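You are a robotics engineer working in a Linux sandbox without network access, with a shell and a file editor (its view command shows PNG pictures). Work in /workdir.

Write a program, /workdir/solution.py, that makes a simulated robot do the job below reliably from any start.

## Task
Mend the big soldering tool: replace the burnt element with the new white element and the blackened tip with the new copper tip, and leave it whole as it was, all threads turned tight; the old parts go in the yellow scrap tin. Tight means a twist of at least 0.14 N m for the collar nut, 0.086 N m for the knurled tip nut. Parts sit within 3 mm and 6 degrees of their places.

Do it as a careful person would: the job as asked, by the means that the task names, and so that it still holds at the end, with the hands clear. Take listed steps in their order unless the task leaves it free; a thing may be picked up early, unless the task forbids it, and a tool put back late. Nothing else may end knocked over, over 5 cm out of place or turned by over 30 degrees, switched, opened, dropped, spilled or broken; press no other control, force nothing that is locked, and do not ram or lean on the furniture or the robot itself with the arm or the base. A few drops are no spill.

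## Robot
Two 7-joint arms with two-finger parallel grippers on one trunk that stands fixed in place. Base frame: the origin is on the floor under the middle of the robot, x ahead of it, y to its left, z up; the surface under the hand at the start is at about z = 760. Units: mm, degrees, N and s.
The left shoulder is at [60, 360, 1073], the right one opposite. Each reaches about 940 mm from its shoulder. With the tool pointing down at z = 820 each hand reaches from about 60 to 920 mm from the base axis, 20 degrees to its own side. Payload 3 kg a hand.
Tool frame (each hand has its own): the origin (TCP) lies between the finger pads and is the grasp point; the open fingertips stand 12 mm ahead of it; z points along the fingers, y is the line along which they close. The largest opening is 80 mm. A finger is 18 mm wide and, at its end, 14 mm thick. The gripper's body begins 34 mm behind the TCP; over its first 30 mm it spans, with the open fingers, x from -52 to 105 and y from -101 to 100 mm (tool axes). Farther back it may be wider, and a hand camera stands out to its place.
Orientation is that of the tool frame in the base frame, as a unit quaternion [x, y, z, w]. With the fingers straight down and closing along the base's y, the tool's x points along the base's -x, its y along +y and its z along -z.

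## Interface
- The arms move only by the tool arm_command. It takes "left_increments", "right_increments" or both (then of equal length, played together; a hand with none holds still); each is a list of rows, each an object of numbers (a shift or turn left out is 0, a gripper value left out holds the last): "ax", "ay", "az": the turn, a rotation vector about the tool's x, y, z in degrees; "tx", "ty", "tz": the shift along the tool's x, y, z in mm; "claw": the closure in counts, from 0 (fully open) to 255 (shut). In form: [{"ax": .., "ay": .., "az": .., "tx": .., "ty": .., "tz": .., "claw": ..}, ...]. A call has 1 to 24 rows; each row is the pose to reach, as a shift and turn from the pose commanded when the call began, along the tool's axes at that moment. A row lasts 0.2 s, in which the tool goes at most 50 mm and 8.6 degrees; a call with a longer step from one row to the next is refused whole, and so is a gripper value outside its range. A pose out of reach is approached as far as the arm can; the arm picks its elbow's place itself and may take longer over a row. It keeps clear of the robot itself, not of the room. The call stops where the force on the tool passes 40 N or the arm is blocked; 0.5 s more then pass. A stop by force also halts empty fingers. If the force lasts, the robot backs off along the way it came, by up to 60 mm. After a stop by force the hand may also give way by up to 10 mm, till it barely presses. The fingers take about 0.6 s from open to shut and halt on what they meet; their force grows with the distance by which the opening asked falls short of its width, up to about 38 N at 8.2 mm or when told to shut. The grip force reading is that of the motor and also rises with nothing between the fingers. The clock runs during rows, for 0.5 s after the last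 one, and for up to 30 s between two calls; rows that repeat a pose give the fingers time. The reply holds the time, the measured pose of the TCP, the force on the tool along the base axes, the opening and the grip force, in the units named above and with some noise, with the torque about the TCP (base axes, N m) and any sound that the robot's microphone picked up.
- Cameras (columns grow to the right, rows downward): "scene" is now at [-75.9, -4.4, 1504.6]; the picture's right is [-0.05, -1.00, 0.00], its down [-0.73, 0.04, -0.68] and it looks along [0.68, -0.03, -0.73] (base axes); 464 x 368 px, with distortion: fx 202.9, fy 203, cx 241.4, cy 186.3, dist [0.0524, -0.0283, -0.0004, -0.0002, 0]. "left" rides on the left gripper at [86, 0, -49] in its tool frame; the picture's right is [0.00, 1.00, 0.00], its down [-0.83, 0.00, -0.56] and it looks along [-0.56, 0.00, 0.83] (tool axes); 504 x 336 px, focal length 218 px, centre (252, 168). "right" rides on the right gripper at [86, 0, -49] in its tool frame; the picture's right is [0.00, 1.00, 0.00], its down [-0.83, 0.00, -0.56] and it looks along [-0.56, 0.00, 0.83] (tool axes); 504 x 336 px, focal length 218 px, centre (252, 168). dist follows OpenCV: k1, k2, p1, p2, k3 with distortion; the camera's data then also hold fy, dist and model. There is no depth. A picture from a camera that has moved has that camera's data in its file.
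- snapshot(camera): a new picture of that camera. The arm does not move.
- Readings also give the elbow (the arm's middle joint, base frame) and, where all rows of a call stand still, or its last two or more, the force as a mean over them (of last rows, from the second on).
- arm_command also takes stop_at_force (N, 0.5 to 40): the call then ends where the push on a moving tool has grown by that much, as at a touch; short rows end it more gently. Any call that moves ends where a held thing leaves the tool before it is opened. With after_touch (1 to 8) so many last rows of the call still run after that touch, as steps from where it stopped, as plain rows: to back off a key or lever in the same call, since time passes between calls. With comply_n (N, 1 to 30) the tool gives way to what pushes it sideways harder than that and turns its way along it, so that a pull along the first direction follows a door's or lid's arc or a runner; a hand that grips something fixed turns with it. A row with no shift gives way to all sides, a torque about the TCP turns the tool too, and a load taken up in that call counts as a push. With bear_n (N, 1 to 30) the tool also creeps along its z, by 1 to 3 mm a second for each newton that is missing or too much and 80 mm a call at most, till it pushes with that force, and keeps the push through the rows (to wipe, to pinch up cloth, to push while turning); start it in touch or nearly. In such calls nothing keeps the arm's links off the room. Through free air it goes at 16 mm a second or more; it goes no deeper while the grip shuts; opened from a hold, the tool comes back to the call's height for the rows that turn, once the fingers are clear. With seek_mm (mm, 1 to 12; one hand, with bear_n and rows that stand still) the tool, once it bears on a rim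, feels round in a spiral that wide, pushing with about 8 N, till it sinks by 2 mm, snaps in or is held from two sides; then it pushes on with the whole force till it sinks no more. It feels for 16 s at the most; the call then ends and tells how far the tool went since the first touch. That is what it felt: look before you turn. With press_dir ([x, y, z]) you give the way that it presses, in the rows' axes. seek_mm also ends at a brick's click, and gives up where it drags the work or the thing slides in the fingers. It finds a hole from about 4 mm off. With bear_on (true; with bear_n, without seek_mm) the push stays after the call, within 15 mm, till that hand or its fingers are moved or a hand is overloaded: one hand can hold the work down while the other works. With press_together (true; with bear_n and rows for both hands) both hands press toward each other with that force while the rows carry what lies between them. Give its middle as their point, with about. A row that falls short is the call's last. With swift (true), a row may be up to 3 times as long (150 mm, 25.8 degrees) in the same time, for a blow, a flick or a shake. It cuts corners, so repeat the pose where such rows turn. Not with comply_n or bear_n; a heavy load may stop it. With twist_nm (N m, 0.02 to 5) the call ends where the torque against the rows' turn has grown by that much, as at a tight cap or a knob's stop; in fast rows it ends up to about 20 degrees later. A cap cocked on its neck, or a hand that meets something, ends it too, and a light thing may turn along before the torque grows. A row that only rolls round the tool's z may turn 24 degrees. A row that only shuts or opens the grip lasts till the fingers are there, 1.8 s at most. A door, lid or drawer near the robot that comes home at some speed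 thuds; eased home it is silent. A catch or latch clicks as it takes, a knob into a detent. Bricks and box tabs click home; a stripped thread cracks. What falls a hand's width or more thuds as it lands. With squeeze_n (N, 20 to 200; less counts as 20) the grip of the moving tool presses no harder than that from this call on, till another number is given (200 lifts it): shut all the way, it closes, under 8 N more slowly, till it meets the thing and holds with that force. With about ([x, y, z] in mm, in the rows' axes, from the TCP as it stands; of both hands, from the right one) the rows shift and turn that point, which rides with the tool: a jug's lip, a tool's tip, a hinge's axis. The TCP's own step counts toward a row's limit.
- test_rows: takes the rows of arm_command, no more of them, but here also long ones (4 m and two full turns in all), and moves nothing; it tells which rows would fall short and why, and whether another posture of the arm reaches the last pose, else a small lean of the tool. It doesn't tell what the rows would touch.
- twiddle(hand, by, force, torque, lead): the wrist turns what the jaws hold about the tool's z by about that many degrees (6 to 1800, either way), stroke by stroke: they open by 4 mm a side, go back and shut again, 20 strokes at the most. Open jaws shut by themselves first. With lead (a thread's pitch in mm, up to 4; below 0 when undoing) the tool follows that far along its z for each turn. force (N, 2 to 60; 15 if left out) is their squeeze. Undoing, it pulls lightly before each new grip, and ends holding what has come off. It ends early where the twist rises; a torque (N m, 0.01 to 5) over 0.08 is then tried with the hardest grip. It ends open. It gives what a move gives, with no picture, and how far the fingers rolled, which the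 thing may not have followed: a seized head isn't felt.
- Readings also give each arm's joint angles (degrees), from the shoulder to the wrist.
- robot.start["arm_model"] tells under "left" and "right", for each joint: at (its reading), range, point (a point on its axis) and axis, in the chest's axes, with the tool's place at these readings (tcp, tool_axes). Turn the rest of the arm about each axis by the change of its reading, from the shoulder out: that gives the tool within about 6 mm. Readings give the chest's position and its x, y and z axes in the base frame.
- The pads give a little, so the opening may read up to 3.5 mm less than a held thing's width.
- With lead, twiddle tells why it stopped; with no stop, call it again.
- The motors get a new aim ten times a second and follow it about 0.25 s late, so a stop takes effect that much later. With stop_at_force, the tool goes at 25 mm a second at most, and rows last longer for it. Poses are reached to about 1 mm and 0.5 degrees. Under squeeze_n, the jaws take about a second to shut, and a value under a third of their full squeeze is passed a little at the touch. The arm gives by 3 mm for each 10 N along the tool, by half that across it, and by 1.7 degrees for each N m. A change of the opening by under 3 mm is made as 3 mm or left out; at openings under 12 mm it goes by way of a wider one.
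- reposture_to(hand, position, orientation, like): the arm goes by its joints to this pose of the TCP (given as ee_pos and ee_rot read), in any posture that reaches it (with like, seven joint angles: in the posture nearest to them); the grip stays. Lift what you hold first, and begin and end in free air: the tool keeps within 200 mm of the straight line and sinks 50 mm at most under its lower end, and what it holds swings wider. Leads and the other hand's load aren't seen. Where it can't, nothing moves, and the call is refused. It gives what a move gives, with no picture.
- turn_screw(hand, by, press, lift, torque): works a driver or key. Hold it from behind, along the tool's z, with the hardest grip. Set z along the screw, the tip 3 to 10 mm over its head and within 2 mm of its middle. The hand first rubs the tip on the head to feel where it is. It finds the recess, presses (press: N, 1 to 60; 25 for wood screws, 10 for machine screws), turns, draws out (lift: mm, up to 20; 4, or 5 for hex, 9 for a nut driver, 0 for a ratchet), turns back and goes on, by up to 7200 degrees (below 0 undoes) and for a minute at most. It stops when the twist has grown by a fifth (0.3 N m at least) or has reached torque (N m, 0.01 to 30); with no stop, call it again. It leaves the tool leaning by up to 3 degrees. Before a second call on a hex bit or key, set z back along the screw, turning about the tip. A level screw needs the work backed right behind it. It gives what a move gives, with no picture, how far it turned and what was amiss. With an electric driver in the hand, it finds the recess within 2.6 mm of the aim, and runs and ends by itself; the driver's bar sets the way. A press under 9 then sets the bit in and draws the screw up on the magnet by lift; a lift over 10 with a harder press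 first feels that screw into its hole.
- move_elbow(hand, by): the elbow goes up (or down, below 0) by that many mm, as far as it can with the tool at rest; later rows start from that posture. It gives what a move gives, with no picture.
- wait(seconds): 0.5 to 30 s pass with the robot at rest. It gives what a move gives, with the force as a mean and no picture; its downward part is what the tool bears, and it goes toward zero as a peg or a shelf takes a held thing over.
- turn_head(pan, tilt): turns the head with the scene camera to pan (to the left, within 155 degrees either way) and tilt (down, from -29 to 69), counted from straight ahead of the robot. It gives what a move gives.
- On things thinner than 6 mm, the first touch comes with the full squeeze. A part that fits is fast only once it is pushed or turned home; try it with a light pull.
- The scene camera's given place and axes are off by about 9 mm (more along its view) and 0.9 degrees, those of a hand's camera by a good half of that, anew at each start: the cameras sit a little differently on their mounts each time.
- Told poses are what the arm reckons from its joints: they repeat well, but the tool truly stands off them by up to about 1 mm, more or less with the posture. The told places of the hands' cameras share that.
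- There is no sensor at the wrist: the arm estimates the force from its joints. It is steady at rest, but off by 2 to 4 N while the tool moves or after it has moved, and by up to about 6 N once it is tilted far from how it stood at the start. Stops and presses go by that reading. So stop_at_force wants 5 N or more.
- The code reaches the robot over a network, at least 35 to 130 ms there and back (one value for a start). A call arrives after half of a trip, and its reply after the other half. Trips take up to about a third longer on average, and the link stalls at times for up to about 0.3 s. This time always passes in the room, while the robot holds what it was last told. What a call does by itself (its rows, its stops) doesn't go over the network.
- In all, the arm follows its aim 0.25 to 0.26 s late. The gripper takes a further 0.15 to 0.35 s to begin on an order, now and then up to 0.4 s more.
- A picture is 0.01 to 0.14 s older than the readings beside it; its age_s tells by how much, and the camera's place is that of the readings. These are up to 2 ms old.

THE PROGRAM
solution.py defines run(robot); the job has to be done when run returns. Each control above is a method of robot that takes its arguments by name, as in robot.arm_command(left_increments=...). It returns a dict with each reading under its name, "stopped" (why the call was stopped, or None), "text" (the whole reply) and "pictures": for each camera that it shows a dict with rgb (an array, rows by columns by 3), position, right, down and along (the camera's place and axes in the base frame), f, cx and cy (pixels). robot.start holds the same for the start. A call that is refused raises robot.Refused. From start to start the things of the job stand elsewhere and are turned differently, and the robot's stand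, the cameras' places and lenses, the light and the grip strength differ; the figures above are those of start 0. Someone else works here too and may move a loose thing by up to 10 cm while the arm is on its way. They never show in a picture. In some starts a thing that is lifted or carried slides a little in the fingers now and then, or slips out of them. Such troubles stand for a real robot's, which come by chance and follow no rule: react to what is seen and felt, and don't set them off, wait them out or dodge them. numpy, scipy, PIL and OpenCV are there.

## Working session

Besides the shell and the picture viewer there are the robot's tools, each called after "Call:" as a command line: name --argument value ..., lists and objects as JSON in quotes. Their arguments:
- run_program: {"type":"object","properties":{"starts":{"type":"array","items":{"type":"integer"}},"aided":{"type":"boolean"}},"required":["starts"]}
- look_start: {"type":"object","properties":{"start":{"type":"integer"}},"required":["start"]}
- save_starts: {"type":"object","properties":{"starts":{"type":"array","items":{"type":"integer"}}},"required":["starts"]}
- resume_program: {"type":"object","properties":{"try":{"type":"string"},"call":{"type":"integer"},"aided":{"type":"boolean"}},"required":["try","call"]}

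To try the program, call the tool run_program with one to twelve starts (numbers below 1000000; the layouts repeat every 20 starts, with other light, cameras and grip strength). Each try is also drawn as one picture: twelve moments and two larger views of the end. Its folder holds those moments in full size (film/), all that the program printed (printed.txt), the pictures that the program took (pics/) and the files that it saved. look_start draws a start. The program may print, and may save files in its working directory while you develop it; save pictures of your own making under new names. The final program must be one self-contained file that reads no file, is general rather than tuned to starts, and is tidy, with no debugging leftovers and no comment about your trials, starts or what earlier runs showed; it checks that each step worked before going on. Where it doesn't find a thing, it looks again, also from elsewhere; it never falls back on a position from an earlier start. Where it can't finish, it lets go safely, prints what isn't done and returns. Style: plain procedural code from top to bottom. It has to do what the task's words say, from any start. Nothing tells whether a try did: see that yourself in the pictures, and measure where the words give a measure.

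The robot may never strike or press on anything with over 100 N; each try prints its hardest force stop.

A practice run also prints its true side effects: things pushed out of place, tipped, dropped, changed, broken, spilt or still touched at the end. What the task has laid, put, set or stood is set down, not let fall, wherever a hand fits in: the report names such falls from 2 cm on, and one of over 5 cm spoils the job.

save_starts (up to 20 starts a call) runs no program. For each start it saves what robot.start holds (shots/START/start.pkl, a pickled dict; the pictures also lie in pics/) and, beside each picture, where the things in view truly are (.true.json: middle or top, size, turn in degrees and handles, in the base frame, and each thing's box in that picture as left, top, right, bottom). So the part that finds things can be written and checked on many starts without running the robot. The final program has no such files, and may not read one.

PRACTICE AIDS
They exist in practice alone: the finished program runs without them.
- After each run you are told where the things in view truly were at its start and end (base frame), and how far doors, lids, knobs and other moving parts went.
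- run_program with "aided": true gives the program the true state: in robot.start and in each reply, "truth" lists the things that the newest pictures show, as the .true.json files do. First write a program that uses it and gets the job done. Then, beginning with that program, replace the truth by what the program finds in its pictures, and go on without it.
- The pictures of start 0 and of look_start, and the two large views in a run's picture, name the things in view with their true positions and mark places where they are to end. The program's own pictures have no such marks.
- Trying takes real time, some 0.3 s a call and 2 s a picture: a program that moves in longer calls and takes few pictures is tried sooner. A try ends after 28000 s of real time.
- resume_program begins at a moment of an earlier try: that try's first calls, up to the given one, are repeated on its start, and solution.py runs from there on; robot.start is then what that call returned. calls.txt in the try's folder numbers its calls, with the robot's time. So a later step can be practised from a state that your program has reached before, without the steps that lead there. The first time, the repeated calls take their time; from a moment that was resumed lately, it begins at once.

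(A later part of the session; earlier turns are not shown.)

```bash
cd /workdir; cat src/e_parts.py; cat src/z_debug.py
```

```text
# ---------------------------------------------------------------- handling parts

def hand_for(foot, yaw):
    """Where the TCP must be for the held part to stand at foot."""
    return foot - attitude(yaw, held_tilt()) @ S["held foot"]


def held_foot():
    return S["pos"] + S["rot"] @ S["held foot"]


def release():
    jaws(min(S["width"] + 16, 80))


def leave_spacer():
    """The spacer can ride up inside the collar. Shake it down while it is still threaded on the element."""
    for _ in range(5):
        follow([(S["aim"] - depth * UP, S["yaw"], 0) for depth in (14, 0, 14, 0, 14, 0, 0, 0)])
        view = photo()
        ring = np.array([heading(bearing(view["eye"] - S["axis"]) + turn) for turn in range(-40, 41, 10)])
        log("SPACER", "%.2f" % (warmth(view, on_tool(107) + 14 * ring) - warmth(view, on_tool(92) + 19 * ring)))  #DBG
        if warmth(view, on_tool(107) + 14 * ring) > warmth(view, on_tool(92) + 19 * ring) + 0.1:
            return
    S["doubts"].append("the spacer was not to be seen under the lifted collar")


def take(name):
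    """Grip a part and lift it to travel height. Tells what was amiss: "hemmed in", "missed", "stuck" or None."""
    part = PARTS[name]
    opening = part["width"] + 16
    straighten_arm()
    if name in S["places"]:
        S["grip"] = find_again(name)
        if S["grip"] is None:
            return "hemmed in"
        foot, yaw = S["places"][name], S["yaw"]
    else:
        foot, yaw, S["grip"] = on_tool(part["seat"]), S["usual yaw"], grips(name)[0]
        over_tool(part["seat"] + part["grip"] + 30, yaw, opening)
    point, tilt = foot + S["grip"][0] * UP, S["grip"][1]
    settle(point + 22 * UP, yaw, tilt)
    blocked = move(point, yaw, tilt, step=5, stop_at_force=8)
    if blocked or abs(jaws(0) - part["width"]) > 2.2:
        log("MISSED", name, blocked, S["width"])  #DBG
        jaws(opening)
        rise()
        return "missed"
    S["holding"] = name
    S["held foot"] = S["rot"].T @ (foot - S["pos"]) * [1, 0, 1]
    dbg_held("grip")  #DBG
    start = S["aim"]
    for height, step in ((6, 1), (38, 4)):
        if move(start + height * UP, step=step, stop_at_force=part["pull"]):
            log("STUCK", name, S["pos"] - start)  #DBG
            move(start, step=1.25, stop_at_force=part["pull"] + 5)
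            jaws(opening)
            return "stuck"
    if name in ("barrel", "head") and name not in S["places"]:
        leave_spacer()
    go(above(start, TRAVEL), step=25)
    S["places"].pop(name, None)
    S["built in"].discard(name)
    return None


def check_hold():
    """See whether the part has slid in the fingers, and allow for it. Gives the picture."""
    shape = shape_of(S["holding"])
    if S["holding"] in ("barrel", "head"):
        shape = HANGING_COLLAR + shape[3:]
    view = look(S["aim"], S["yaw"], held_tilt())
    height, match = height_of([view], shape, held_foot(), 16)
    log("HOLD", S["holding"], "%.1f %.2f" % (held_foot()[2] - height, match))  #DBG
    if match > height_of([view], shape, held_foot(), 2)[1] + 0.09:
        S["held foot"] += S["rot"][2] * (height - held_foot()[2])
    dbg_held("look")  #DBG
    return view


def lower(foot, yaw, lead):
    """Bring the held part down by touch. Gives how far it stopped above foot."""
    point = hand_for(foot, yaw)
    go(level(point, S["aim"][2]), yaw, held_tilt())
    go(point + (lead + 26) * UP)
    adopt_measured()
    settle(point + (lead + 14) * UP, yaw, held_tilt())
    if not move(point + 3 * UP, step=1.25, stop_at_force=6):
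        move(point - 16 * UP, step=1, stop_at_force=5)
    dbg_held("down %.1f" % (S["pos"][2] - point[2]))  #DBG
    return S["pos"][2] - point[2]


def spot_is_free(name, foot):
    gaps = [np.linalg.norm((foot - other)[:2]) for other in S["places"].values()]
    return min(gaps, default=99) > 38 and beyond_tin(foot) > 28 and free_yaw(name, foot, S["grip"]) is not None


def park(name, clear_of=None):
    """Stand the held part on a free spot beside the stand, if need be well clear of another part."""
    for forward, aside in SPOTS:
        foot = on_tool(0) + forward * heading(S["ahead"]) - aside * S["rack side"] * heading(S["ahead"] + 90)
        if not spot_is_free(name, foot) or clear_of and np.linalg.norm(foot - S["places"][clear_of]) < HAND_ROOM:
            continue
        go(above(foot, TRAVEL), free_yaw(name, foot, S["grip"]), held_tilt())
        tin, tin_yaw, match = spot_tin([check_hold()], foot, 130)
        if match > TIN_MATCH and np.linalg.norm(tin - foot) < 110:
            S["tin"], S["tin yaw"] = tin, tin_yaw
        hanging = 26 if name in ("barrel", "head") else 0
        if spot_is_free(name, foot) and -13 < lower(foot, free_yaw(name, foot, S["grip"]), hanging) < 14:
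            S["places"][name] = above(held_foot(), 0)
            release()
            rise()
            return True
        rise()
    raise GiveUp(f"there is no free spot for the {name}")


def feel_in(name, yaw):
    """Lower the held part onto its seat, feeling for the way where it catches. Tells whether it got there."""
    foot = on_tool(PARTS[name]["seat"])
    high = lower(foot, yaw, PARTS[name]["lead"])
    for forward, aside in NUDGES:
        if high < 3.5:
            break
        log("CAUGHT", name, "%.1f" % high)  #DBG
        if name in ("tip nut", "sleeve", "spacer"):
            down = list(map(float, -S["aim_rot"][2]))
            send([{}, {}], (S["aim"], S["aim_rot"], yaw, held_tilt()), bear_n=8, seek_mm=3, press_dir=down)
            adopt_measured()
        if held_foot()[2] - foot[2] > high - 3:
            point = hand_for(foot + forward * heading(yaw) + aside * heading(yaw + 90), yaw)
            go(S["aim"] + 5 * UP, step=2.5)
            settle(level(point, S["aim"][2]), yaw, held_tilt())
        move(level(S["aim"], hand_for(foot, yaw)[2] - 8), step=1, stop_at_force=5)
        high = held_foot()[2] - foot[2]
        dbg_held("again %.1f" % high)  #DBG
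    return -6 < high < 3.5


def build_in(name):
    """Put the held part in its place on the tool. Tells whether it is seen there."""
    seat, shape, yaw = PARTS[name]["seat"], shape_of(name), S["usual yaw"]
    go(on_tool(TRAVEL), yaw, held_tilt())
    check_hold()
    if not feel_in(name, yaw):
        go(on_tool(TRAVEL), step=10)
        park(name)
        return False
    release()
    over = on_tool(seat + shape[-1][1] + 45)
    go(over)
    for turn in (0, 70):
        match = height_of([look(over, yaw + turn)], shape, on_tool(seat), 4)[1]
        log("BUILT", name, "0 %.2f" % match, dbg_true(name, on_tool(seat)))  #DBG
        if match > 0.08:
            S["built in"].add(name)
            return True
    return False


def press_element():
    """Push the element into its catch with the shut fingertips."""
    top = PARTS["new element"]["seat"] + shape_of("new element")[-1][1] + 12
    over_tool(top + 30, S["usual yaw"])
    jaws(0)
    for _ in range(3):
        settle(on_tool(top + 10), S["usual yaw"])
        if not move(on_tool(top - 10), step=1, stop_at_force=5):
            raise GiveUp("the white element is not in its socket")
        move(S["aim"] - 18 * UP, step=0.8, stop_at_force=31)
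        go(on_tool(top + 25), step=5)
        if not S["popped"]:
            return


def tin_approach(length):
    """A leaning pose of the hand from which a rod tips over along the tin, and that the arm can take."""
    choices = []
    for turn in (0, 10, -10, 20, -20, 30, -30):
        for yaw in S["tin yaw"] + turn + 180 * np.arange(-2, 3):
            for tilt in (-30, -20):
                point = S["tin"] + 4 * UP - 25 * heading(yaw) - length * attitude(yaw, tilt)[:, 2]
                gap = clearance(point, yaw, tilt, apart_from="tin")
                if wrist_can(yaw) and gap > 6:
                    choices.append((min(gap, 25) - 0.2 * abs(turn) - 0.5 * (tilt + 30), point, yaw, tilt))
    for _, point, yaw, tilt in sorted(choices, key=lambda choice: -choice[0]):
        route = [(above(point, TRAVEL), (S["yaw"] + yaw) / 2, 0), (above(point, TRAVEL), yaw, 0),
                 (above(point, 205), yaw, tilt / 2), (above(point, 135), yaw, tilt), (point, yaw, tilt)]
        if "fall short" not in S["robot"].test_rows(right_increments=rows_for(route))["text"]:
            return point, yaw, tilt
    raise GiveUp("the scrap tin cannot be reached")


def more_in_tin():
    """Tells whether another part has come to lie in the tin."""
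    for _ in range(2):
        filling = find_tin()
        if filling > S["scrap"] + 100:
            S["scrap"] = filling
            return True
    return False


def scrap(name):
    """Lay the held rod into the tin."""
    for _ in range(4):
        find_tin()
        point, yaw, tilt = tin_approach(S["held foot"][2])
        go(above(point, TRAVEL), yaw, 0)
        tin, tin_yaw, match = spot_tin([look(above(point, 130), yaw, tilt)], S["tin"], 130)
        log("TIN2", tin - S["tin"], tin_yaw, "%.2f" % match, yaw, tilt)  #DBG
        if match > 0.25 and np.linalg.norm(tin - S["tin"]) < 14 and abs(wrap(tin_yaw - S["tin yaw"], 180)) < 15:
            if not move(point + 12 * UP, step=5, stop_at_force=6):
                move(point - 8 * UP, step=1, stop_at_force=5)
            log("TIN3", S["pos"] - point)  #DBG
            if S["pos"][2] - point[2] < 16:
                jaws(30)
                if not more_in_tin():
                    S["doubts"].append(f"the {name} is not to be seen in the tin")
                return True
    raise GiveUp("the way into the scrap tin is blocked")


def make_room(name):
    """Set aside the tallest of the parts that stand round this one."""
    near = [other for other, foot in S["places"].items() if not other.startswith("new") and roomy_grips(other)
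            and np.linalg.norm(foot - S["places"][name]) < HAND_ROOM]
    log("MAKE ROOM", name, near)  #DBG
    if not near:
        raise GiveUp(f"there is no room for the hand round the {name}")
    transfer(max(near, key=lambda other: shape_of(other)[-1][1]), lambda other: park(other, name))


def transfer(name, deliver, loosen=None):
    """Take a part and deliver it; after a slip, find it and begin again."""
    troubles = []
    for _ in range(8):
        try:
            troubles.append(take(name))
            if troubles[-1] is None and deliver(name):
                return
        except Dropped:
            log("DROPPED", name, S["pos"], dbg_true(name, S["pos"]))  #DBG
            troubles.append("dropped")
            if np.linalg.norm((S["pos"] - S["axis"])[:2]) > 12:
                S["places"][name] = above(held_foot(), 0)
            else:
                S["places"].pop(name, None)
            jaws(PARTS[name]["width"] + 16)
            rise()
            if deliver is scrap and more_in_tin():
                S["places"].pop(name, None)
                return
        if troubles[-1] == "hemmed in":
            make_room(name)
        if troubles[-1] == "stuck" and name not in S["places"]:
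            if deliver is build_in:  # it has slipped onto its seat, and its thread has caught
                S["built in"].add(name)
                return
            if loosen:
                loosen()
        if troubles[-2:] == ["missed", "missed"]:
            S["places"][name] = search(name, S["places"].get(name, on_tool(0)))
            S["built in"].discard(name)
    raise GiveUp(f"the {name} could not be moved")

np.set_printoptions(precision=1, suppress=True, linewidth=250)
import sys as _sys, time as _time, pickle as _pickle
_LOG = open('log.txt', 'w'); _D = {'n': 0}; _T = {}; _PK = open('views.pk', 'wb')
_NM = {'tip nut':'knurled tip nut','sleeve':'tip sleeve','old tip':'blackened tip','barrel':'steel barrel','spacer':'ceramic spacer','old element':'burnt element','new element':'white element','new tip':'copper tip','collar':'collar nut','head':'steel barrel'}
def log(*a): print('  #', *a, file=_LOG, flush=True)
def _out(*a): print(*a, file=_LOG, flush=True)
def dbg_truth(r):
    t = r.get('truth', []); t = t['things'] if isinstance(t, dict) else t; o = []
    for x in t:
        n = x['name']
        if 'size' in x and 'centre' in x and 'dispenser' not in n:
            _T[n] = dict(x, n=_D['n'])
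            s = '%s:%d,%d,%d-%d/%d/%d' % (n.split()[-1] if 'element' not in n and n[-3:] not in ('tip','nut') else n.split()[0], *x['centre'][:2], *x['foot_top_z'], x['yaw'], x['tilt'])
            if _D.get(n) != s: o.append(s)
            _D[n] = s
    if o: _out('      T', ' '.join(o))
def dbg_true(name, foot):
    x = _T.get(_NM[name])
    if not x: return ''
    return 'true%s %s yaw %d tilt %d' % ('' if x['n'] == _D['n'] else '(old)', np.r_[x['centre'][:2], x['foot_top_z'][0]] - foot, x['yaw'], x['tilt'])
def dbg_held(tag):
    x = _T.get(_NM[S['holding']])
    if not x: return log('HELD', S['holding'], tag, S['held foot'])
    log('HELD', S['holding'], tag, S['held foot'], 'true-est' + ('' if x['n'] == _D['n'] else '(old)'), S['rot'].T @ (np.r_[x['centre'][:2], x['foot_top_z'][0]] - held_foot()), 'tilt', x['tilt'])
def _who():
    fr = _sys._getframe(2); names = []
    while fr and len(names) < 3:
        if fr.f_code.co_name not in ('send', 'follow', 'move', 'go', '<listcomp>', '<lambda>', 'photo'): names.append(fr.f_code.co_name)
        if fr.f_code.co_name == 'run': break
        fr = fr.f_back
    return '<'.join(names)
def dbg_move(rows, options):
    r = S['reply']; _D['n'] += 1
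    f = lambda v: ','.join('%g' % round(x, 2) for x in v)
    _out(_D['n'], _who(), 'p', f(S['pos']), 'y%.0f t%.0f' % (S['yaw'], S['tilt']), 'e', f(np.round(S['pos'] - S['aim'], 1)), 'er', f(np.round(Rotation.from_matrix(S['rot'] @ S['aim_rot'].T).as_rotvec(degrees=True), 1)),
        'F', f(r['right_ft_force']), 'M', f(r['right_moment']), 'w', S['width'], 'g', r['right_finger_force'], 'J', f(np.round(r['right_joint angles'])), *['%s=%s' % kv for kv in options.items()])
    for l in r['text'].split('\n'):
        if not l.startswith(('t:', 'left_', 'right_', 'chest', 'head', 'pictures', 'left joints', 'right joints', 'truth', 'stops so far')): _out('     |', l[:110])
    dbg_truth(r)
def dbg_snap(reply, cam):
    _D['n'] += 1; who = _who(); _out(_D['n'], 'snap', cam, who); dbg_truth(reply)
    p = dict(reply['pictures'][cam]); p['png'] = cv2.imencode('.png', p.pop('rgb'))[1]
    _pickle.dump(dict(p, n=_D['n'], cam=cam, who=who, S={k: v for k, v in S.items() if k not in ('robot', 'reply')}, truth=dict(_T)), _PK); _PK.flush()
def dbg_end():
    pass
def dbg_begin():
    pass
```

```bash
cd /workdir; cat src/f_job.py; cat dev/build.sh dev/exp.sh; cat dev/movetest.py
```

```text
# ---------------------------------------------------------------- the tip nut

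def turn_nut(way, presses, height):
    """Half turns of the tip nut, way 1 undoing; pressing on it keeps the barrel from spinning along."""
    yaw = S["radial"] + 70 - 90 * way
    straighten_arm()
    over_tool(215, yaw, 32)
    for press in presses:
        settle(on_tool(height + NUT_GRIP), yaw)
        if abs(jaws(0) - PARTS["tip nut"]["width"]) > 2.2:
            raise GiveUp("the tip nut is not on the tool")
        roll(180 * way, bear_n=press)
        jaws(32)
        height = min(max(height + 0.5 * way, NUT_FOOT), PARTS["tip nut"]["seat"])
        go(above(S["aim"], height + NUT_GRIP + 1))
        roll(-180 * way)


def undo_nut():
    dbg_begin()  #DBG
    turn_nut(1, [25] + [10] * 8, NUT_FOOT)


def undo_nut_further():
    turn_nut(1, [30, 15, 10], NUT_FOOT + 2)


def tighten_nut():
    """Screw the tip nut down, tighten it against the pressed barrel, and see that it is as low as it was."""
    high = PARTS["tip nut"]["seat"] - NUT_FOOT
    for allowed in (1.3, 1.8, 2.3):
        turn_nut(-1, [8] + [24] * math.ceil(2 * max(high, 0) + 3.5), NUT_FOOT + high)
        seen, match = height_of(look_round_tool(), NUT_ON_TOOL, on_tool(NUT_FOOT))
        high = seen - S["nut height"]
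        log("NUT", "%.1f %.2f" % (high, match), dbg_true("tip nut", on_tool(NUT_FOOT)))  #DBG
        if high < allowed and match > 0.08:
            S["built in"] = {"new element", "spacer", "head"}
            return
    raise GiveUp("the tip nut does not go down its thread")


# ---------------------------------------------------------------- the collar nut

def at_collar(turn, lift, back=0.0):
    """The pose for gripping the collar from the side, turn counted from the line of the arm."""
    yaw = S["radial"] + turn
    point = on_tool(COLLAR_FOOT + 23 + lift) + 3 * heading(yaw)
    return point - back * attitude(yaw, COLLAR_TILT)[:, 2], yaw, COLLAR_TILT


def swing(turn, begin_lift, end_lift, **options):
    """Swing the hand round the collar to that turn."""
    first = S["yaw"] - S["radial"]
    count = max(1, math.ceil(abs(turn - first) / 7))
    why = follow([at_collar(first + (turn - first) * share, begin_lift + (end_lift - begin_lift) * share)
                  for share in np.arange(1, count + 1) / count], **options)
    if why == "out of reach":
        raise GiveUp("the arm cannot swing round the collar nut")
    return why


def collar_lift():
    """Look at the collar from the side. Gives how far it stands above where it was first seen."""
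    view = look(*at_collar(SWING_MIDDLE, 0, 70), opening=58)
    height, match = height_of([view], COLLAR_ON_TOOL, on_tool(COLLAR_FOOT + 3), 9)
    log("COLLAR", "%.1f %.2f" % (height - S["table"], match), dbg_true("collar", on_tool(COLLAR_FOOT)))  #DBG
    if match < 0.12:
        raise GiveUp("the collar nut is not to be seen on the tool")
    return min(max(height - S.setdefault("collar height", height), 0), COLLAR_TRAVEL)


def face_collar():
    point, yaw, tilt = at_collar(SWING_MIDDLE, 0, 70)
    straighten_arm()
    rise()
    go(above(point, TRAVEL), yaw, 0)
    go(above(point, TRAVEL), yaw, tilt)


def close_in(lift):
    go(*at_collar(SWING_MIDDLE, lift, 20))
    adopt_measured()
    go(*at_collar(SWING_MIDDLE, lift), step=5, stop_at_force=12)


def grip_collar():
    if abs(jaws(0) - 39) > 3:
        raise GiveUp("the collar nut is not between the fingers")


def leave_collar():
    jaws(58)
    go(*at_collar(S["yaw"] - S["radial"], 0, 70))
    go(above(S["aim"], TRAVEL))
    rise()


def undo_collar():
    """Unscrew the collar until a light pull lifts it."""
    face_collar()
    lift = collar_lift()
    close_in(lift)
    for _ in range(28):
        swing(SWING_BEGIN, lift, lift)
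        grip_collar()
        raised = min(COLLAR_TRAVEL, lift + STROKE_LIFT)
        swing(SWING_END, lift, raised)
        if lift >= COLLAR_TRAVEL:
            if not move(S["aim"] + 4 * UP, step=1, stop_at_force=8):
                move(S["aim"] - 4 * UP, step=1, stop_at_force=6)
                leave_collar()
                return
            move(*at_collar(SWING_END, lift))
        lift = raised
        jaws(54)
    raise GiveUp("the collar nut does not come free")


def tightening_stroke(lift):
    """Turn the collar down a stroke, or till the fingers slip round it. Gives the twist that it stood."""
    swing(SWING_END, lift, lift)
    grip_collar()
    swing(SWING_BEGIN, lift, max(0, lift - STROKE_LIFT))
    twist = S["reply"]["right_moment"][2]
    jaws(54)
    log("TIGHTEN", "%.1f %.2f" % (lift, twist - S["reply"]["right_moment"][2]), dbg_true("collar", on_tool(COLLAR_FOOT)))  #DBG
    return twist - S["reply"]["right_moment"][2]


def tighten_collar():
    """Screw the collar down the whole of its thread and three strokes more. See and feel that it is tight."""
    face_collar()
    lift, thread = collar_lift(), COLLAR_TRAVEL
    for _ in range(3):
        close_in(lift)
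        twists = [tightening_stroke(max(0, lift - stroke * STROKE_LIFT))
                  for stroke in range(math.ceil(thread / STROKE_LIFT) + 3)]
        swing(SWING_MIDDLE, 0, 0)
        lift = thread = collar_lift()
        if lift < 3 and np.mean(twists[-3:]) > COLLAR_TIGHT:
            break
    else:
        if lift >= 3:
            raise GiveUp("the collar nut does not go down its thread")
        S["doubts"].append("the fingers slip round the collar nut, but its twist could not be told from the noise")
    leave_collar()


# ---------------------------------------------------------------- the job

def close_up():
    """Tighten the collar over an element that sits in its catch. Work on the tip nut can jolt it out."""
    for tries_left in (3, 2, 1, 0):
        if S["popped"]:
            undo_collar()
            transfer("head", park, undo_collar)
            press_element()
            transfer("head", build_in)
        if not S["popped"] or not tries_left:
            tighten_collar()
        if not S["popped"]:
            return
    S["doubts"].append("the white element is in its place but was heard to leave its catch")


def withdraw():
    go(above(S["aim"], TRAVEL + 100))


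def let_go():
    """Set down what the hand holds and take the hand clear."""
    try:
        if S["tilt"] < -50 and S["aim"][2] - S["table"] < 150:
            leave_collar()
        if S["holding"]:
            rise()
            park(S["holding"])
    except (GiveUp, Dropped, S["robot"].Refused) as trouble:
        print(f"The part could not be set aside: {trouble}.")
    try:
        if S["holding"]:
            S["holding"] = None
            move(above(S["aim"], 14), step=1.25, stop_at_force=6)
        release()
        rise()
    except (GiveUp, S["robot"].Refused) as trouble:
        print(f"The hand could not be lifted clear: {trouble}.")


def run(robot):
    begin(robot)
    steps = [
        ("find the tool and the parts", survey),
        ("undo the tip nut", undo_nut),
        ("take off the tip nut", transfer, "tip nut", park, undo_nut_further),
        ("take off the sleeve", transfer, "sleeve", park),
        ("scrap the blackened tip", transfer, "old tip", scrap),
        ("undo the collar nut", undo_collar),
        ("lift off barrel, shield and collar", transfer, "barrel", park, undo_collar),
        ("take off the spacer", transfer, "spacer", park),
        ("scrap the burnt element", transfer, "old element", scrap),
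        ("fit the white element", transfer, "new element", build_in),
        ("push the element home", press_element),
        ("put back the spacer", transfer, "spacer", build_in),
        ("put back barrel, shield and collar", transfer, "barrel", build_in),
        ("fit the copper tip", transfer, "new tip", build_in),
        ("put back the sleeve", transfer, "sleeve", build_in),
        ("put back the tip nut", transfer, "tip nut", build_in),
        ("tighten the tip nut", tighten_nut),
        ("tighten the collar nut", close_up),
        ("take the hand clear", withdraw),
    ]
    for done, (_, step, *details) in enumerate(steps):
        log("STEP", steps[done][0])  #DBG
        try:
            step(*details)
        except (GiveUp, robot.Refused) as trouble:
            log("GIVEUP", trouble)  #DBG
            let_go()
            print(f"Stopped because {trouble}. Not done: " + "; ".join(left[0] for left in steps[done:]) + ".")
            break
    else:
        dbg_end()  #DBG
        print("The soldering tool is mended, with both nuts tight.")
    for doubt in S["doubts"]:
        print(f"In doubt: {doubt}.")
#!/bin/bash
cd /workdir
if [ "$1" = final ]; then cat src/[a-y]_*.py | grep -v '#DBG' > solution.py; else cat src/[a-y]_*.py src/z_debug.py > solution.py; fi
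python3 -m py_compile solution.py && rm -rf __pycache__ && wc -l solution.py
#!/bin/bash
cd /workdir; cat src/[a-y]_*.py src/z_debug.py $1 > solution.py; python3 -m py_compile solution.py && rm -rf __pycache__

# ---- practice experiment: stand parts off their spots, and forget where
_rng = np.random.default_rng(int(_time.time() * 1000) % 100000)
_park0, _take0, _SP0, _nominal = park, take, list(SPOTS), {}
_HOME = {'tip nut': 0, 'sleeve': 1, 'barrel': 2, 'spacer': 3, 'head': 0}
_HARD = {'tip nut': [(-128, 215), (-125, 110), (-20, 90)], 'sleeve': [(78, 210), (-10, 82), (70, 130), (-100, 215)],
         'barrel': [(70, 205), (50, 80), (-40, 205)], 'spacer': [(-128, 212), (-128, 60), (-40, 80)], 'head': [(-122, 208), (-20, 90), (35, 200)]}
def _uv(a, b): return on_tool(0) + a * heading(S['ahead']) - b * heading(S['ahead'] + 90)
def park(name, clear_of=None):
    if clear_of or name in _nominal or name not in _HOME: return _park0(name, clear_of)
    SPOTS[:] = [_HARD[name][i] for i in _rng.permutation(len(_HARD[name]))] + _SP0
    try: _park0(name)
    finally: SPOTS[:] = _SP0
    d = S['places'][name] - S['axis']; log('TESTPARK', name, round(d @ heading(S['ahead'])), round(-d @ heading(S['ahead'] + 90)))
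    _nominal[name] = _uv(*_SP0[_HOME[name]])
    if name == 'spacer' and _rng.random() < 0.7:
        d = S['places'][name] - S['axis']; a, b = d @ heading(S['ahead']), -d @ heading(S['ahead'] + 90)
        near = [(a + 45 * math.cos(t), b + 45 * math.sin(t)) for t in _rng.uniform(0, 6.28, 12)]
        SPOTS[:] = [(x, y) for x, y in near if x > -122 and y < 208 and math.hypot(x, y) > 85] + _SP0
        if _take0('barrel') is None: _park0('barrel')
        SPOTS[:] = _SP0; log('TESTHEM', roomy_grips('spacer'))
    return True
def take(name):
    if _nominal.get(name) is not None and name in S['places'] and 'make_room' not in [_sys._getframe(2).f_code.co_name]:
        if all(np.linalg.norm(_nominal[name] - p) > 30 for n, p in S['places'].items() if n != name): S['places'][name] = _nominal[name]
        _nominal[name] = None
    return _take0(name)
```

```bash
cd /workdir; cat src/b_vision.py src/c_find.py
```

```text
# ---------------------------------------------------------------- seeing

# Outlines as (radius, height): from the foot, over the top, to the rim of the bore.
TIN_SIZE = (120.0, 75.0, 22.0)
SHAPES = {
    "tip nut": [(10.2, 0), (10.2, 13.5), (9.8, 14), (9.8, 17), (6.1, 17)],
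    "sleeve": [(6.8, 0), (6.8, 1.2), (5.6, 1.2), (5.6, 18), (4.3, 18)],
    "tip": [(4, 0), (4, 16), (6.8, 16), (6.8, 18), (4.1, 18), (4.1, 38), (0.5, 58)],
    "barrel": [(20, 0), (20, 31), (12.3, 32), (12.3, 34), (6.8, 34), (6.8, 62), (5, 62)],
    "head": [(20, 0), (20, 31), (12.3, 32), (12.3, 34), (6.8, 34), (6.8, 52), (10.2, 52), (10.2, 65.5), (9.8, 69),
             (5.6, 69), (5.6, 82), (4.1, 82), (4.1, 84), (0.5, 104)],
    "spacer": [(14, 0), (14, 16), (4.5, 16)],
    "element": [(7, 0), (7, 20), (4.2, 20), (4.2, 66)],
    "tool": [(20, 0), (20, 31), (12.3, 32), (12.3, 59), (6.8, 59), (6.8, 77), (10.2, 77), (10.2, 90.5), (9.8, 94),
             (5.6, 94), (5.6, 107), (4.1, 107), (4.1, 109), (0.5, 129)],
}
HANGING_COLLAR = [(20, -25), (20, 6), (12.3, 7)]
COLLAR_ON_TOOL = [(20, 0), (20, 31), (12.3, 32)]
NUT_ON_TOOL = [(10.2, 0), (10.2, 13.5), (9.8, 14), (9.8, 17), (5.8, 17)]


def placed(view, mount):
    """The camera's place and axes, corrected for how it sits on its mount."""
    told = Rotation.from_matrix([view["right"], view["down"], view["along"]]).as_matrix()
    twist = Rotation.from_rotvec(mount[3:], degrees=True).as_matrix()
    return np.array(view["position"]) + mount[:3] @ told, twist @ told


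def prepared(picture, mount):
    view = dict(picture)
    view["eye"], view["axes"] = placed(view, mount)
    shade = cv2.GaussianBlur(np.log(view["rgb"].astype(np.float32) + 40), (0, 0), 0.7)
    view["slope"] = [np.gradient(shade, axis=axis) for axis in (1, 0)]
    return view


def project(view, points):
    local = (points - view["eye"]) @ view["axes"].T
    flat = local[..., :2] / np.maximum(local[..., 2:], 1.0)
    if "dist" in view:
        square = np.minimum((flat ** 2).sum(-1, keepdims=True), 3.0)
        flat = flat * (1 + view["dist"][0] * square + view["dist"][1] * square ** 2)
    return (flat * view["f"] + [view["cx"] - 0.5, view["cy"] - 0.5]).astype(np.float32)


def sample(image, pixels, outside=0.0):
    return cv2.remap(image, pixels, None, cv2.INTER_LINEAR, borderValue=(outside,) * 4)


def outline(shape, foot, axis, eye):
    """Points and tangents of the edges that a turned part shows to an eye."""
    shape = np.array(shape, float)
    rise = (eye - foot) @ axis
    front = eye - foot - rise * axis
    reach = np.linalg.norm(front)
    frame = np.array([front / reach, np.cross(axis, front / reach), axis])
    points, tangents = [], []
    for radius, height in shape[shape[:, 0] > 2]:
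        angle = np.linspace(0, 2 * np.pi, int(16 + 2 * radius), endpoint=False)
        points.append(np.c_[radius * np.cos(angle), radius * np.sin(angle), np.full(len(angle), height)])
        tangents.append(np.c_[-np.sin(angle), np.cos(angle), 0 * angle])
    for (r0, h0), (r1, h1) in zip(shape, shape[1:]):
        if h1 - h0 > 3:
            slant = (r1 - r0) / (h1 - h0)
            cosine = np.clip((r0 + slant * (rise - h0)) / reach, -1, 1)
            for sine in np.array([1, -1]) * math.sqrt(1 - cosine ** 2):
                way = np.array([slant * cosine, slant * sine, 1.0])
                steps = np.arange(0.7, h1 - h0, 1.4)[:, None]
                points.append([r0 * cosine, r0 * sine, h0] + steps * way)
                tangents.append(way + 0 * steps)
    points, tangents = np.vstack(points), np.vstack(tangents)
    sight = [reach, 0, rise] - points
    sight /= np.linalg.norm(sight, axis=1)[:, None]
    ray = points[:, None] + np.arange(0.7, 110, 0.7)[:, None] * sight[:, None]
    girth = np.interp(ray[..., 2], shape[:, 1] + 1e-6 * np.arange(len(shape)), shape[:, 0], left=0, right=0)
    seen = ~(np.hypot(ray[..., 0], ray[..., 1]) < girth - 0.25).any(1)
    return foot + points[seen] @ frame, tangents[seen] @ frame


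def edge_match(view, edges, shifts):
    """For each shift of the edges, how well the picture shows them: 0 not at all, 1 throughout."""
    points, tangents = edges
    along = project(view, points + tangents) - project(view, points)
    along /= np.linalg.norm(along, axis=1)[:, None] + 1e-9
    pixels = project(view, points + shifts[:, None])
    dx, dy = (sample(slope, pixels) for slope in view["slope"])
    across = np.linalg.norm(dx * along[:, 1:] - dy * along[:, :1], axis=2)
    lengthwise = np.linalg.norm(dx * along[:, :1] + dy * along[:, 1:], axis=2)
    return ((across - lengthwise) / (across + lengthwise + 0.1)).mean(1)


def grid(reach, step):
    steps = np.arange(-round(reach / step), round(reach / step) + 1) * step
    return np.array([(x, y, 0.0) for x in steps for y in steps])


def locate(views, shape, foot, reach=6.0, height_slack=1.0, axis=UP, avoid=()):
    """The foot of a part within reach of a guess, and how well it matches."""
    cells = grid(reach - 15, 30.0) if reach > 20 else np.zeros((1, 3))
    shifts = grid(16.5, 1.5) if reach > 20 else grid(reach, 0.8)
    found = []
    for cell in foot + cells:
        match = np.mean([edge_match(view, outline(shape, cell, axis, view["eye"]), shifts) for view in views], 0)
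        for place in avoid:
            match[np.linalg.norm((cell + shifts - place)[:, :2], axis=1) < 12] = -1
        found.append((match.max(), cell + shifts[match.argmax()]))
    results = []
    for _, start in sorted(found, key=lambda entry: -entry[0])[:3]:
        edges = [outline(shape, start, axis, view["eye"]) for view in views]
        shift = np.zeros(3)
        for step in (1.0, 0.7, 0.5, 0.3, 0.2, 0.1):
            trials = shift + step * (np.indices((5, 5, 5)).reshape(3, -1).T - 2)
            match = np.mean([edge_match(view, edge, trials) for view, edge in zip(views, edges)], 0)
            best = (match - 0.004 * (trials[:, 2] / height_slack) ** 2).argmax()
            shift = trials[best]
        results.append((start + shift, float(match[best])))
    return max(results, key=lambda result: result[1])


def height_of(views, shape, foot, reach=6.0):
    """The height of the foot of a part that stands on a known axis, and how well it matches."""
    shifts = np.arange(-reach, reach, 0.1)[:, None] * UP
    match = np.mean([edge_match(view, outline(shape, foot, UP, view["eye"]), shifts) for view in views], 0)
    return foot[2] + shifts[match.argmax(), 2], float(match.max())


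def feature_tracks(views):
    """Rows of (track, view, column, row) for the spots that several pictures share."""
    spots = []
    for view in views:
        grey = cv2.cvtColor(view["rgb"], cv2.COLOR_RGB2GRAY)
        above_fingers = np.zeros_like(grey)
        above_fingers[:int(0.7 * len(grey))] = 255
        finder = cv2.SIFT_create(1200, contrastThreshold=0.02, enable_precise_upscale=True)
        keys, looks = finder.detectAndCompute(grey, above_fingers)
        pixels = np.array([key.pt for key in keys])
        spots.append((pixels, np.sqrt(looks / looks.sum(1, keepdims=True)), *sight_lines(view, pixels, np.zeros(6))))
    tracks, owner = [], {}
    for i, j in zip(*np.triu_indices(len(views), 1)):
        (_, looks_i, eye_i, rays_i), (_, looks_j, eye_j, rays_j) = spots[i], spots[j]
        normal = np.cross(eye_j - eye_i, rays_i)
        off_plane = np.abs(normal @ rays_j.T) / (np.linalg.norm(normal, axis=1)[:, None] + 1e-9)
        likeness = looks_i @ looks_j.T * (off_plane < 0.08)
        partner = likeness.argmax(1)
        second, first = np.sqrt(np.maximum(2 - 2 * np.partition(likeness, -2, axis=1)[:, -2:], 0)).T
        mutual = likeness.argmax(0)[partner] == np.arange(len(partner))
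        for a in np.flatnonzero(mutual & (first < 0.75 * second) & (first < 0.4)):
            track = owner.get((i, a)) or owner.get((j, partner[a]))
            if track is None:
                track = {}
                tracks.append(track)
            track.setdefault(i, a)
            track.setdefault(j, partner[a])
            owner[i, a] = owner[j, partner[a]] = track
    return np.array([(n, i, *spots[i][0][a]) for n, track in enumerate(tracks) for i, a in track.items()])


def sight_lines(view, pixels, mount):
    eye, axes = placed(view, mount)
    rays = np.c_[(pixels + 0.5 - [view["cx"], view["cy"]]) / view["f"], np.ones(len(pixels))] @ axes
    return eye, rays / np.linalg.norm(rays, axis=1)[:, None]


def triangulate(views, tracks, mount):
    """Each row's point in the room, its distance from the eye and its error in pixels."""
    number = tracks[:, 0].astype(int)
    eyes, rays = np.zeros((2, len(tracks), 3))
    for i, view in enumerate(views):
        rows = tracks[:, 1] == i
        eyes[rows], rays[rows] = sight_lines(view, tracks[rows, 2:], mount)
    across = np.eye(3) - rays[:, :, None] * rays[:, None, :]
    matrix, target = np.zeros((number.max() + 1, 3, 3)) + 1e-9 * np.eye(3), np.zeros((number.max() + 1, 3, 1))
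    np.add.at(matrix, number, across)
    np.add.at(target, number, across @ eyes[:, :, None])
    points = np.linalg.solve(matrix, target)[number, :, 0]
    distance = np.linalg.norm(points - eyes, axis=1)
    return points, distance, ((points - eyes) / distance[:, None] - rays) * views[0]["f"]


def calibrate(views):
    """The hand camera's offset on its mount (mm, degrees) and the points that it was found from."""
    tracks, mount = feature_tracks(views), np.zeros(6)
    usual = np.array([5, 5, 8, 0.5, 0.5, 0.5])
    for gate in (8.0, 2.5, 1.2):
        _, distance, error = triangulate(views, tracks, mount)
        wrong = (np.linalg.norm(error, axis=1) > gate) | (distance < 110) | (distance > 900)
        good = tracks[~np.isin(tracks[:, 0], tracks[wrong, 0])]
        mount = optimize.least_squares(lambda m: np.r_[triangulate(views, good, m)[2].ravel(), 0.3 * m / usual],
                                       mount, loss="soft_l1", f_scale=gate / 5, x_scale=usual).x
    return mount, np.unique(triangulate(views, good, mount)[0], axis=0)


def yellowness(view):
    red, green, blue = np.moveaxis(np.log(view["rgb"].astype(np.float32) + 12), 2, 0)
    yellow = np.minimum(red, green) - blue
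    return yellow - np.median(yellow)


def spot_tool(view, table):
    """Where on the bench a dark column with a brass nut stands on light ground, and how clearly."""
    feet = grid(600, 6.0) + [600, 0, table]
    feet = feet.reshape(201, 201, 3)
    side = np.cross(UP, feet - view["eye"])
    side /= np.linalg.norm(side, axis=2, keepdims=True)
    light = cv2.GaussianBlur(np.log(view["rgb"].astype(np.float32).mean(2) + 12), (0, 0), 0.7)
    yellow = cv2.GaussianBlur(yellowness(view), (0, 0), 0.7)

    def at(image, aside, height):
        return sample(image, project(view, feet + aside * side + height * UP), np.nan)

    brass = at(yellow, 0, 177) - np.maximum.reduce([at(yellow, -22, 177), at(yellow, 22, 177), at(yellow, 0, 120)])
    collar = (at(light, -34, 110) + at(light, 34, 110)) / 2 - np.maximum(at(light, -8, 110), at(light, 8, 110))
    stand = np.maximum(at(light, -75, 0), at(light, 75, 0)) - np.maximum(at(light, -22, 10), at(light, 22, 10))
    clarity = np.nan_to_num(np.minimum.reduce([2 * brass, collar, stand]), nan=-1.0)
    return feet.reshape(-1, 3)[clarity.argmax()], float(clarity.max())


def spot_tin(views, around, reach=260.0):
    """The middle and heading of the yellow tin, and how well it matches."""
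    step = 2.0
    side = 2 * round(reach / step) + 1
    places = (grid(reach, step) + around + 0.75 * TIN_SIZE[2] * UP).reshape(side, side, 3)
    votes = np.zeros((side, side), np.float32)
    for view in views:
        yellow = np.clip((yellowness(view) - 0.33) * 8, -1, 1)
        rows, columns = np.indices(yellow.shape) - np.array([view["cy"], view["cx"]])[:, None, None]
        yellow[(rows > 56) | (rows > 0) & (np.abs(columns) < 16)] = 0  # fingers and held part
        votes += sample(yellow, project(view, places)) / len(views)
    offsets = grid(86, step).reshape(87, 87, 3)
    best = (-1.0, None, None)
    for yaw in range(0, 180, 4):
        beyond = np.maximum(np.abs(offsets @ heading(yaw)) - TIN_SIZE[0] / 2,
                            np.abs(offsets @ heading(yaw + 90)) - TIN_SIZE[1] / 2)
        inside, margin = beyond < 0, (beyond > 0) & (beyond < 14)
        match = cv2.filter2D(votes, -1, inside / inside.sum() - 0.5 * margin / margin.sum(),
                             borderType=cv2.BORDER_CONSTANT) / 1.5
        if match.max() > best[0]:
            best = (float(match.max()), places.reshape(-1, 3)[match.argmax()], yaw)
    return level(best[1], around[2]), best[2], best[0]


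def tin_filling(view, tin, yaw):
    """How many square millimetres of the tin's floor are covered."""
    spots = grid(50, 2.0)
    spots = spots[np.abs(spots[:, 1]) <= 28]
    floor = tin + 8 * UP + spots[:, :1] * heading(yaw) + spots[:, 1:2] * heading(yaw + 90)
    yellow = sample(yellowness(view), project(view, floor[None]))
    return 4 * int(np.sum(yellow < 0.5 * np.percentile(yellow, 75)))


def warmth(view, points):
    """How much redder than blue the picture is at those points."""
    red, _, blue = np.log(sample(view["rgb"].astype(np.float32), project(view, points[None]))[0] + 12).T
    return float(np.median(red - blue))


def spot_copper(views, around):
    """The place on the bench where most pictures show an upright copper-red rod."""
    feet = (grid(300, 2.0) + around).reshape(301, 301, 3)
    votes = []
    for view in views:
        red, green, _ = np.moveaxis(np.log(view["rgb"].astype(np.float32) + 30), 2, 0)
        redness = cv2.GaussianBlur(red - green, (0, 0), 0.8)
        votes.append(np.min([sample(redness, project(view, feet + height * UP)) for height in (24, 32, 40)], 0))
    return feet.reshape(-1, 3)[np.mean(votes, 0).argmax()]


def table_height(points):
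    heights = np.sort(points[np.abs(points[:, 2] - TABLE_GUESS) < 80, 2])
    near = np.abs(heights[:, None] - heights) < 3
    return float(np.median(heights[near[near.sum(1).argmax()]]))


def leaning_plane(points, table):
    """The leaflet: a point of it and its normal, which points up and towards the work."""
    points = points[points[:, 2] > table + 15]
    corners = points[np.random.default_rng(0).integers(len(points), size=(3, 1500))]
    normals = np.cross(corners[1] - corners[0], corners[2] - corners[0])
    normals /= np.linalg.norm(normals, axis=1)[:, None] + 1e-9
    near = np.abs(normals @ points.T - (normals * corners[0]).sum(1)[:, None]) < 3
    leaning = (np.abs(normals[:, 2]) > 0.2) & (np.abs(normals[:, 2]) < 0.9)
    sheet = points[near[(near.sum(1) * leaning).argmax()]]
    normal = np.linalg.svd(sheet - sheet.mean(0), full_matrices=False)[2][2]
    return sheet.mean(0), normal * np.sign(normal[2]), len(sheet)
```

```bash
cd /workdir; ls runs | tail -10; grep -n "SEARCH\|HIGH\|CLOSE\|GIVEUP\|STEP" runs/045_start182/log.txt | tail -20; tail -30 runs/045_start182/log.txt | cut -c1-260
```

```text
044_start168
044_start171
045_start180
045_start181
045_start182
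045_start183
045_start185
045_start188
045_start191
045_start193
636:  # CLOSE spacer [ 323.3 -107.5  760. ] [ 0.  -0.3  0.8] 0.38 true [-0.3 -0.5  0. ] yaw 11 tilt 0
687:  # STEP put back barrel, shield and collar
695:  # HIGH barrel [-1.4 -0.5  0. ] 0.03 870.9699705028288 125.05658900096736 35.05658900096737
704:  # SEARCH barrel [ 413.  -255.1  760.2] 0.36
708:  # HIGH barrel [-2.4  1.2 -0.2] 0.46 870.9699705028288 125.05658900096736 35.05658900096737
712:  # CLOSE barrel [ 410.4 -253.5  760.1] [-2.6  1.6 -0.1] 0.46 true [ 0.6 -0.5 -0.1] yaw -70 tilt 0
763:  # STEP fit the copper tip
768:  # HIGH new tip [-1.  -0.1  0.3] 0.32 870.9699705028288 125.05658900096736 35.05658900096737
772:  # CLOSE new tip [479.6  91.4 760.7] [-0.4 -0.8  1.1] 0.34 true [ 0.4 -1.4  0.3] yaw 90 tilt 0
932:  # STEP put back the sleeve
937:  # HIGH sleeve [ 2.7 -2.2  0. ] 0.09 870.9699705028288 125.05658900096736 35.05658900096737
946:  # SEARCH sleeve [ 361.7 -208.8  759.2] 0.10
954:  # SEARCH sleeve [ 440.  -128.6  759.2] 0.45
958:  # HIGH sleeve [ 0.  -0.9 -0.1] 0.48 963.9699705028288 185.05658900096736 95.05658900096736
962:  # CLOSE sleeve [ 439.8 -129.5  760.2] [-0.2 -0.9  1. ] 0.44 true [ 0.2 -1.5 -0.2] yaw 130 tilt 0
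1011:  # STEP put back the tip nut
1016:  # HIGH tip nut [ 4.2 -4.4  0.1] 0.02 870.9699705028288 125.05658900096736 35.05658900096737
1025:  # SEARCH tip nut [ 322.5 -263.3  759.5] 0.48
1029:  # HIGH tip nut [-0.4  0.6 -0.1] 0.43 870.9699705028288 125.05658900096736 35.05658900096737
1033:  # GIVEUP a move was stopped: out of reach
600 build_in<transfer<run p 450.7,-48.5,1001.7 y35 t0 e 0.8,0.3,-0.3 er -0.2,0.2,0.3 F 0.1,0.1,-1.6 M -0.07,-0.07,0.03 w 26.9 g 0.1 J 45,-3,-6,133,-0,50,4
      T copper:450,-49,923-981/105/0
601 look<build_in<transfer p 450.5,-48.6,1001.9 y35 t0 e 0.6,0.2,-0.1 er -0.2,0.2,0.3 F -0.1,0.2,-1.4 M -0.09,-0.09,0.03 w 26.9 g 0.1 J 45,-3,-6,133,-0,50,4
602 snap right look<build_in<transfer
  # BUILT sleeve 0 0.24 true [ 0.1 -0.2  2. ] yaw 69 tilt 0
  # STEP put back the tip nut
603 rise<find_again<take p 450.7,-48.9,1033.9 y35 t0 e 0.8,-0.1,-0.1 er -0.2,0.2,0.3 F 2.7,0.1,-1.6 M -0.1,0.14,0.11 w 26.9 g 0.0 J 45,-6,-6,131,-1,55,4
604 find_again<take<take p 391.4,-229.6,1035 y125 t0 e 1.3,-0.7,1 er 0.1,0.1,0.5 F 1.7,1.8,0.7 M -0.2,0.22,0.06 w 36.0 g 0.1 J 46,-35,-24,155,-16,59,-91
605 look<find_again<take p 390.8,-229.3,872.3 y125 t0 e 0.7,-0.4,1.3 er 0,0.3,0.3 F 0.3,0.9,0.3 M -0.12,-0.07,0.12 w 36.0 g 0.0 J 50,-9,-32,164,-12,24,-96
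606 snap right look<find_again<take
  # HIGH tip nut [ 4.2 -4.4  0.1] 0.02 870.9699705028288 125.05658900096736 35.05658900096737
607 rise<search<find_again p 391.1,-229.4,1035.2 y125 t0 e 1,-0.5,1.2 er -0.1,0.1,0.3 F -0.2,1,-1.9 M -0.29,-0.02,0.09 w 36.0 g 0.0 J 47,-35,-25,155,-16,59,-90
608 look<search<find_again p 391.5,-229.3,1035 y-21 t0 e 1.4,-0.4,1 er -0.1,0.2,-0 F 2,-0.2,-0.6 M 0.09,0.2,0.14 w 36.0 g 0.1 J 18,-32,4,155,2,57,41
609 look<search<find_again p 391.4,-229.1,1035.1 y-21 t0 e 1.3,-0.2,1.1 er -0.1,0.2,0.2 F 2.1,0,-1 M 0.08,0.21,0.15 w 36.0 g 0.1 J 18,-32,4,155,2,57,41
610 snap right look<search<find_again
611 look<search<find_again p 391.4,-229.3,1035 y69 t0 e 1.3,-0.4,1 er -0.3,-0.1,0 F 1.9,0.7,0.8 M -0.14,0.04,0.21 w 36.0 g 0.0 J 36,-33,-14,155,-9,57,-40
612 snap right look<search<find_again
613 look<search<find_again p 391.1,-229.2,1034.5 y159 t0 e 1,-0.3,0.5 er -0.2,0,0.2 F -0.4,-0.6,0.7 M 0.03,-0.06,0.12 w 36.0 g 0.1 J 54,-37,-31,155,-21,60,-120
614 snap right look<search<find_again
  # SEARCH tip nut [ 322.5 -263.3  759.5] 0.48
615 find_again<take<take p 323.1,-263.4,1035.3 y125 t0 e 0.6,-0.1,1.3 er -0.2,-0,0.2 F 1.2,-0.3,-1.2 M 0.05,0.06,0.23 w 36.0 g 0.0 J 40,-52,-20,166,-18,66,-90
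616 look<find_again<take p 322.9,-263.8,872.1 y125 t0 e 0.4,-0.5,1.1 er -0.1,0.1,0.3 F 1.2,-0.7,-0.1 M 0,0.12,0.11 w 36.0 g 0.0 J 64,-33,-61,174,-53,36,-70
617 snap right look<find_again<take
  # HIGH tip nut [-0.4  0.6 -0.1] 0.43 870.9699705028288 125.05658900096736 35.05658900096737
618 find_again<take<take p 323,-264.4,872.1 y35 t0 e 0.5,-1.1,1.1 er -0.1,-0,0.1 F 1,-0.4,-0.7 M -0.03,0.15,0.17 w 36.0 g 0.0 J 64,-32,-60,174,-53,36,19
619 look<find_again<take p 322.3,-263.3,825.9 y35 t0 e 0.2,-0.6,13.4 er -0.2,0.3,0.2 F -0.1,1.1,-0.5 M -0.16,0,0.05 w 36.0 g 0.0 J 74,-12,-69,174,-47,16,16
     | right hand out of reach, approached as far as the arm can: row 2 (row 2: the arm would meet the robot's body; 
  # GIVEUP a move was stopped: out of reach
620 jaws<release<let_go p 322.4,-263.7,826 y35 t-0 e 0.1,-0.4,0.1 er 0,0,0 F 0,1.7,-0.6 M -0.22,-0.01,0.04 w 52.1 g 0.0 J 74,-12,-69,174,-47,16,16
621 rise<let_go<run p 321.7,-264,1034.1 y35 t0 e -0.6,-0.7,0.1 er -0.1,-0.1,-0 F 0.4,0.2,-0.7 M -0.09,-0.03,0.08 w 52.1 g 0.1 J 61,-62,-38,164,-35,74,15
```

```bash
cd /workdir; grep -h "SEARCH" runs/04*/log.txt runs/036*/log.txt | awk '{print $NF}' | sort -n | tr '\n' ' '; echo; grep -h "CAUGHT" runs/04*/log.txt | sort | uniq -c | sort -rn | head -50
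```

```text
0.04 0.06 0.08 0.10 0.10 0.10 0.11 0.11 0.11 0.13 0.13 0.13 0.13 0.14 0.17 0.17 0.18 0.19 0.20 0.20 0.21 0.22 0.22 0.22 0.22 0.22 0.23 0.23 0.23 0.23 0.23 0.24 0.24 0.24 0.24 0.26 0.27 0.28 0.29 0.31 0.31 0.31 0.32 0.32 0.32 0.33 0.33 0.33 0.33 0.33 0.35 0.35 0.36 0.38 0.38 0.38 0.39 0.40 0.40 0.40 0.42 0.42 0.42 0.42 0.43 0.43 0.44 0.44 0.45 0.45 0.45 0.46 0.46 0.46 0.47 0.47 0.47 0.48 0.48 0.48 0.48 0.49 0.50 0.50 0.51 0.51 0.52 0.52 0.52 0.53 0.53 0.53 0.53 0.54 
      6   # CAUGHT new tip 3.6
      4   # CAUGHT tip nut 11.7
      4   # CAUGHT new element 9.1
      4   # CAUGHT new element 8.8
      3   # CAUGHT tip nut 11.5
      3   # CAUGHT tip nut 11.2
      3   # CAUGHT new element 8.7
      2   # CAUGHT tip nut 11.8
      2   # CAUGHT tip nut 11.6
      2   # CAUGHT tip nut 11.4
      2   # CAUGHT tip nut 11.3
      2   # CAUGHT spacer 11.8
      2   # CAUGHT new element 8.6
      2   # CAUGHT new element 8.4
      2   # CAUGHT new element 7.1
      1   # CAUGHT tip nut 13.1
      1   # CAUGHT tip nut 13.0
      1   # CAUGHT tip nut 12.4
      1   # CAUGHT tip nut 11.0
      1   # CAUGHT tip nut 10.3
      1   # CAUGHT spacer 41.8
      1   # CAUGHT spacer 41.4
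      1   # CAUGHT spacer 41.0
      1   # CAUGHT spacer 36.1
      1   # CAUGHT spacer 15.1
      1   # CAUGHT spacer 12.3
      1   # CAUGHT spacer 12.2
      1   # CAUGHT spacer 12.1
      1   # CAUGHT spacer 11.9
      1   # CAUGHT spacer 11.7
      1   # CAUGHT spacer 11.6
      1   # CAUGHT new tip 3.9
      1   # CAUGHT new tip 3.7
      1   # CAUGHT new tip 3.5
      1   # CAUGHT new element 9.3
      1   # CAUGHT new element 9.2
      1   # CAUGHT new element 9.0
      1   # CAUGHT new element 8.9
      1   # CAUGHT new element 8.5
      1   # CAUGHT new element 7.9
      1   # CAUGHT new element 7.8
      1   # CAUGHT new element 7.6
      1   # CAUGHT new element 7.5
      1   # CAUGHT new element 7.4
      1   # CAUGHT new element 6.5
      1   # CAUGHT new element 6.2
      1   # CAUGHT head 8.5
      1   # CAUGHT head 40.3
      1   # CAUGHT head 40.0
      1   # CAUGHT head 39.9
```

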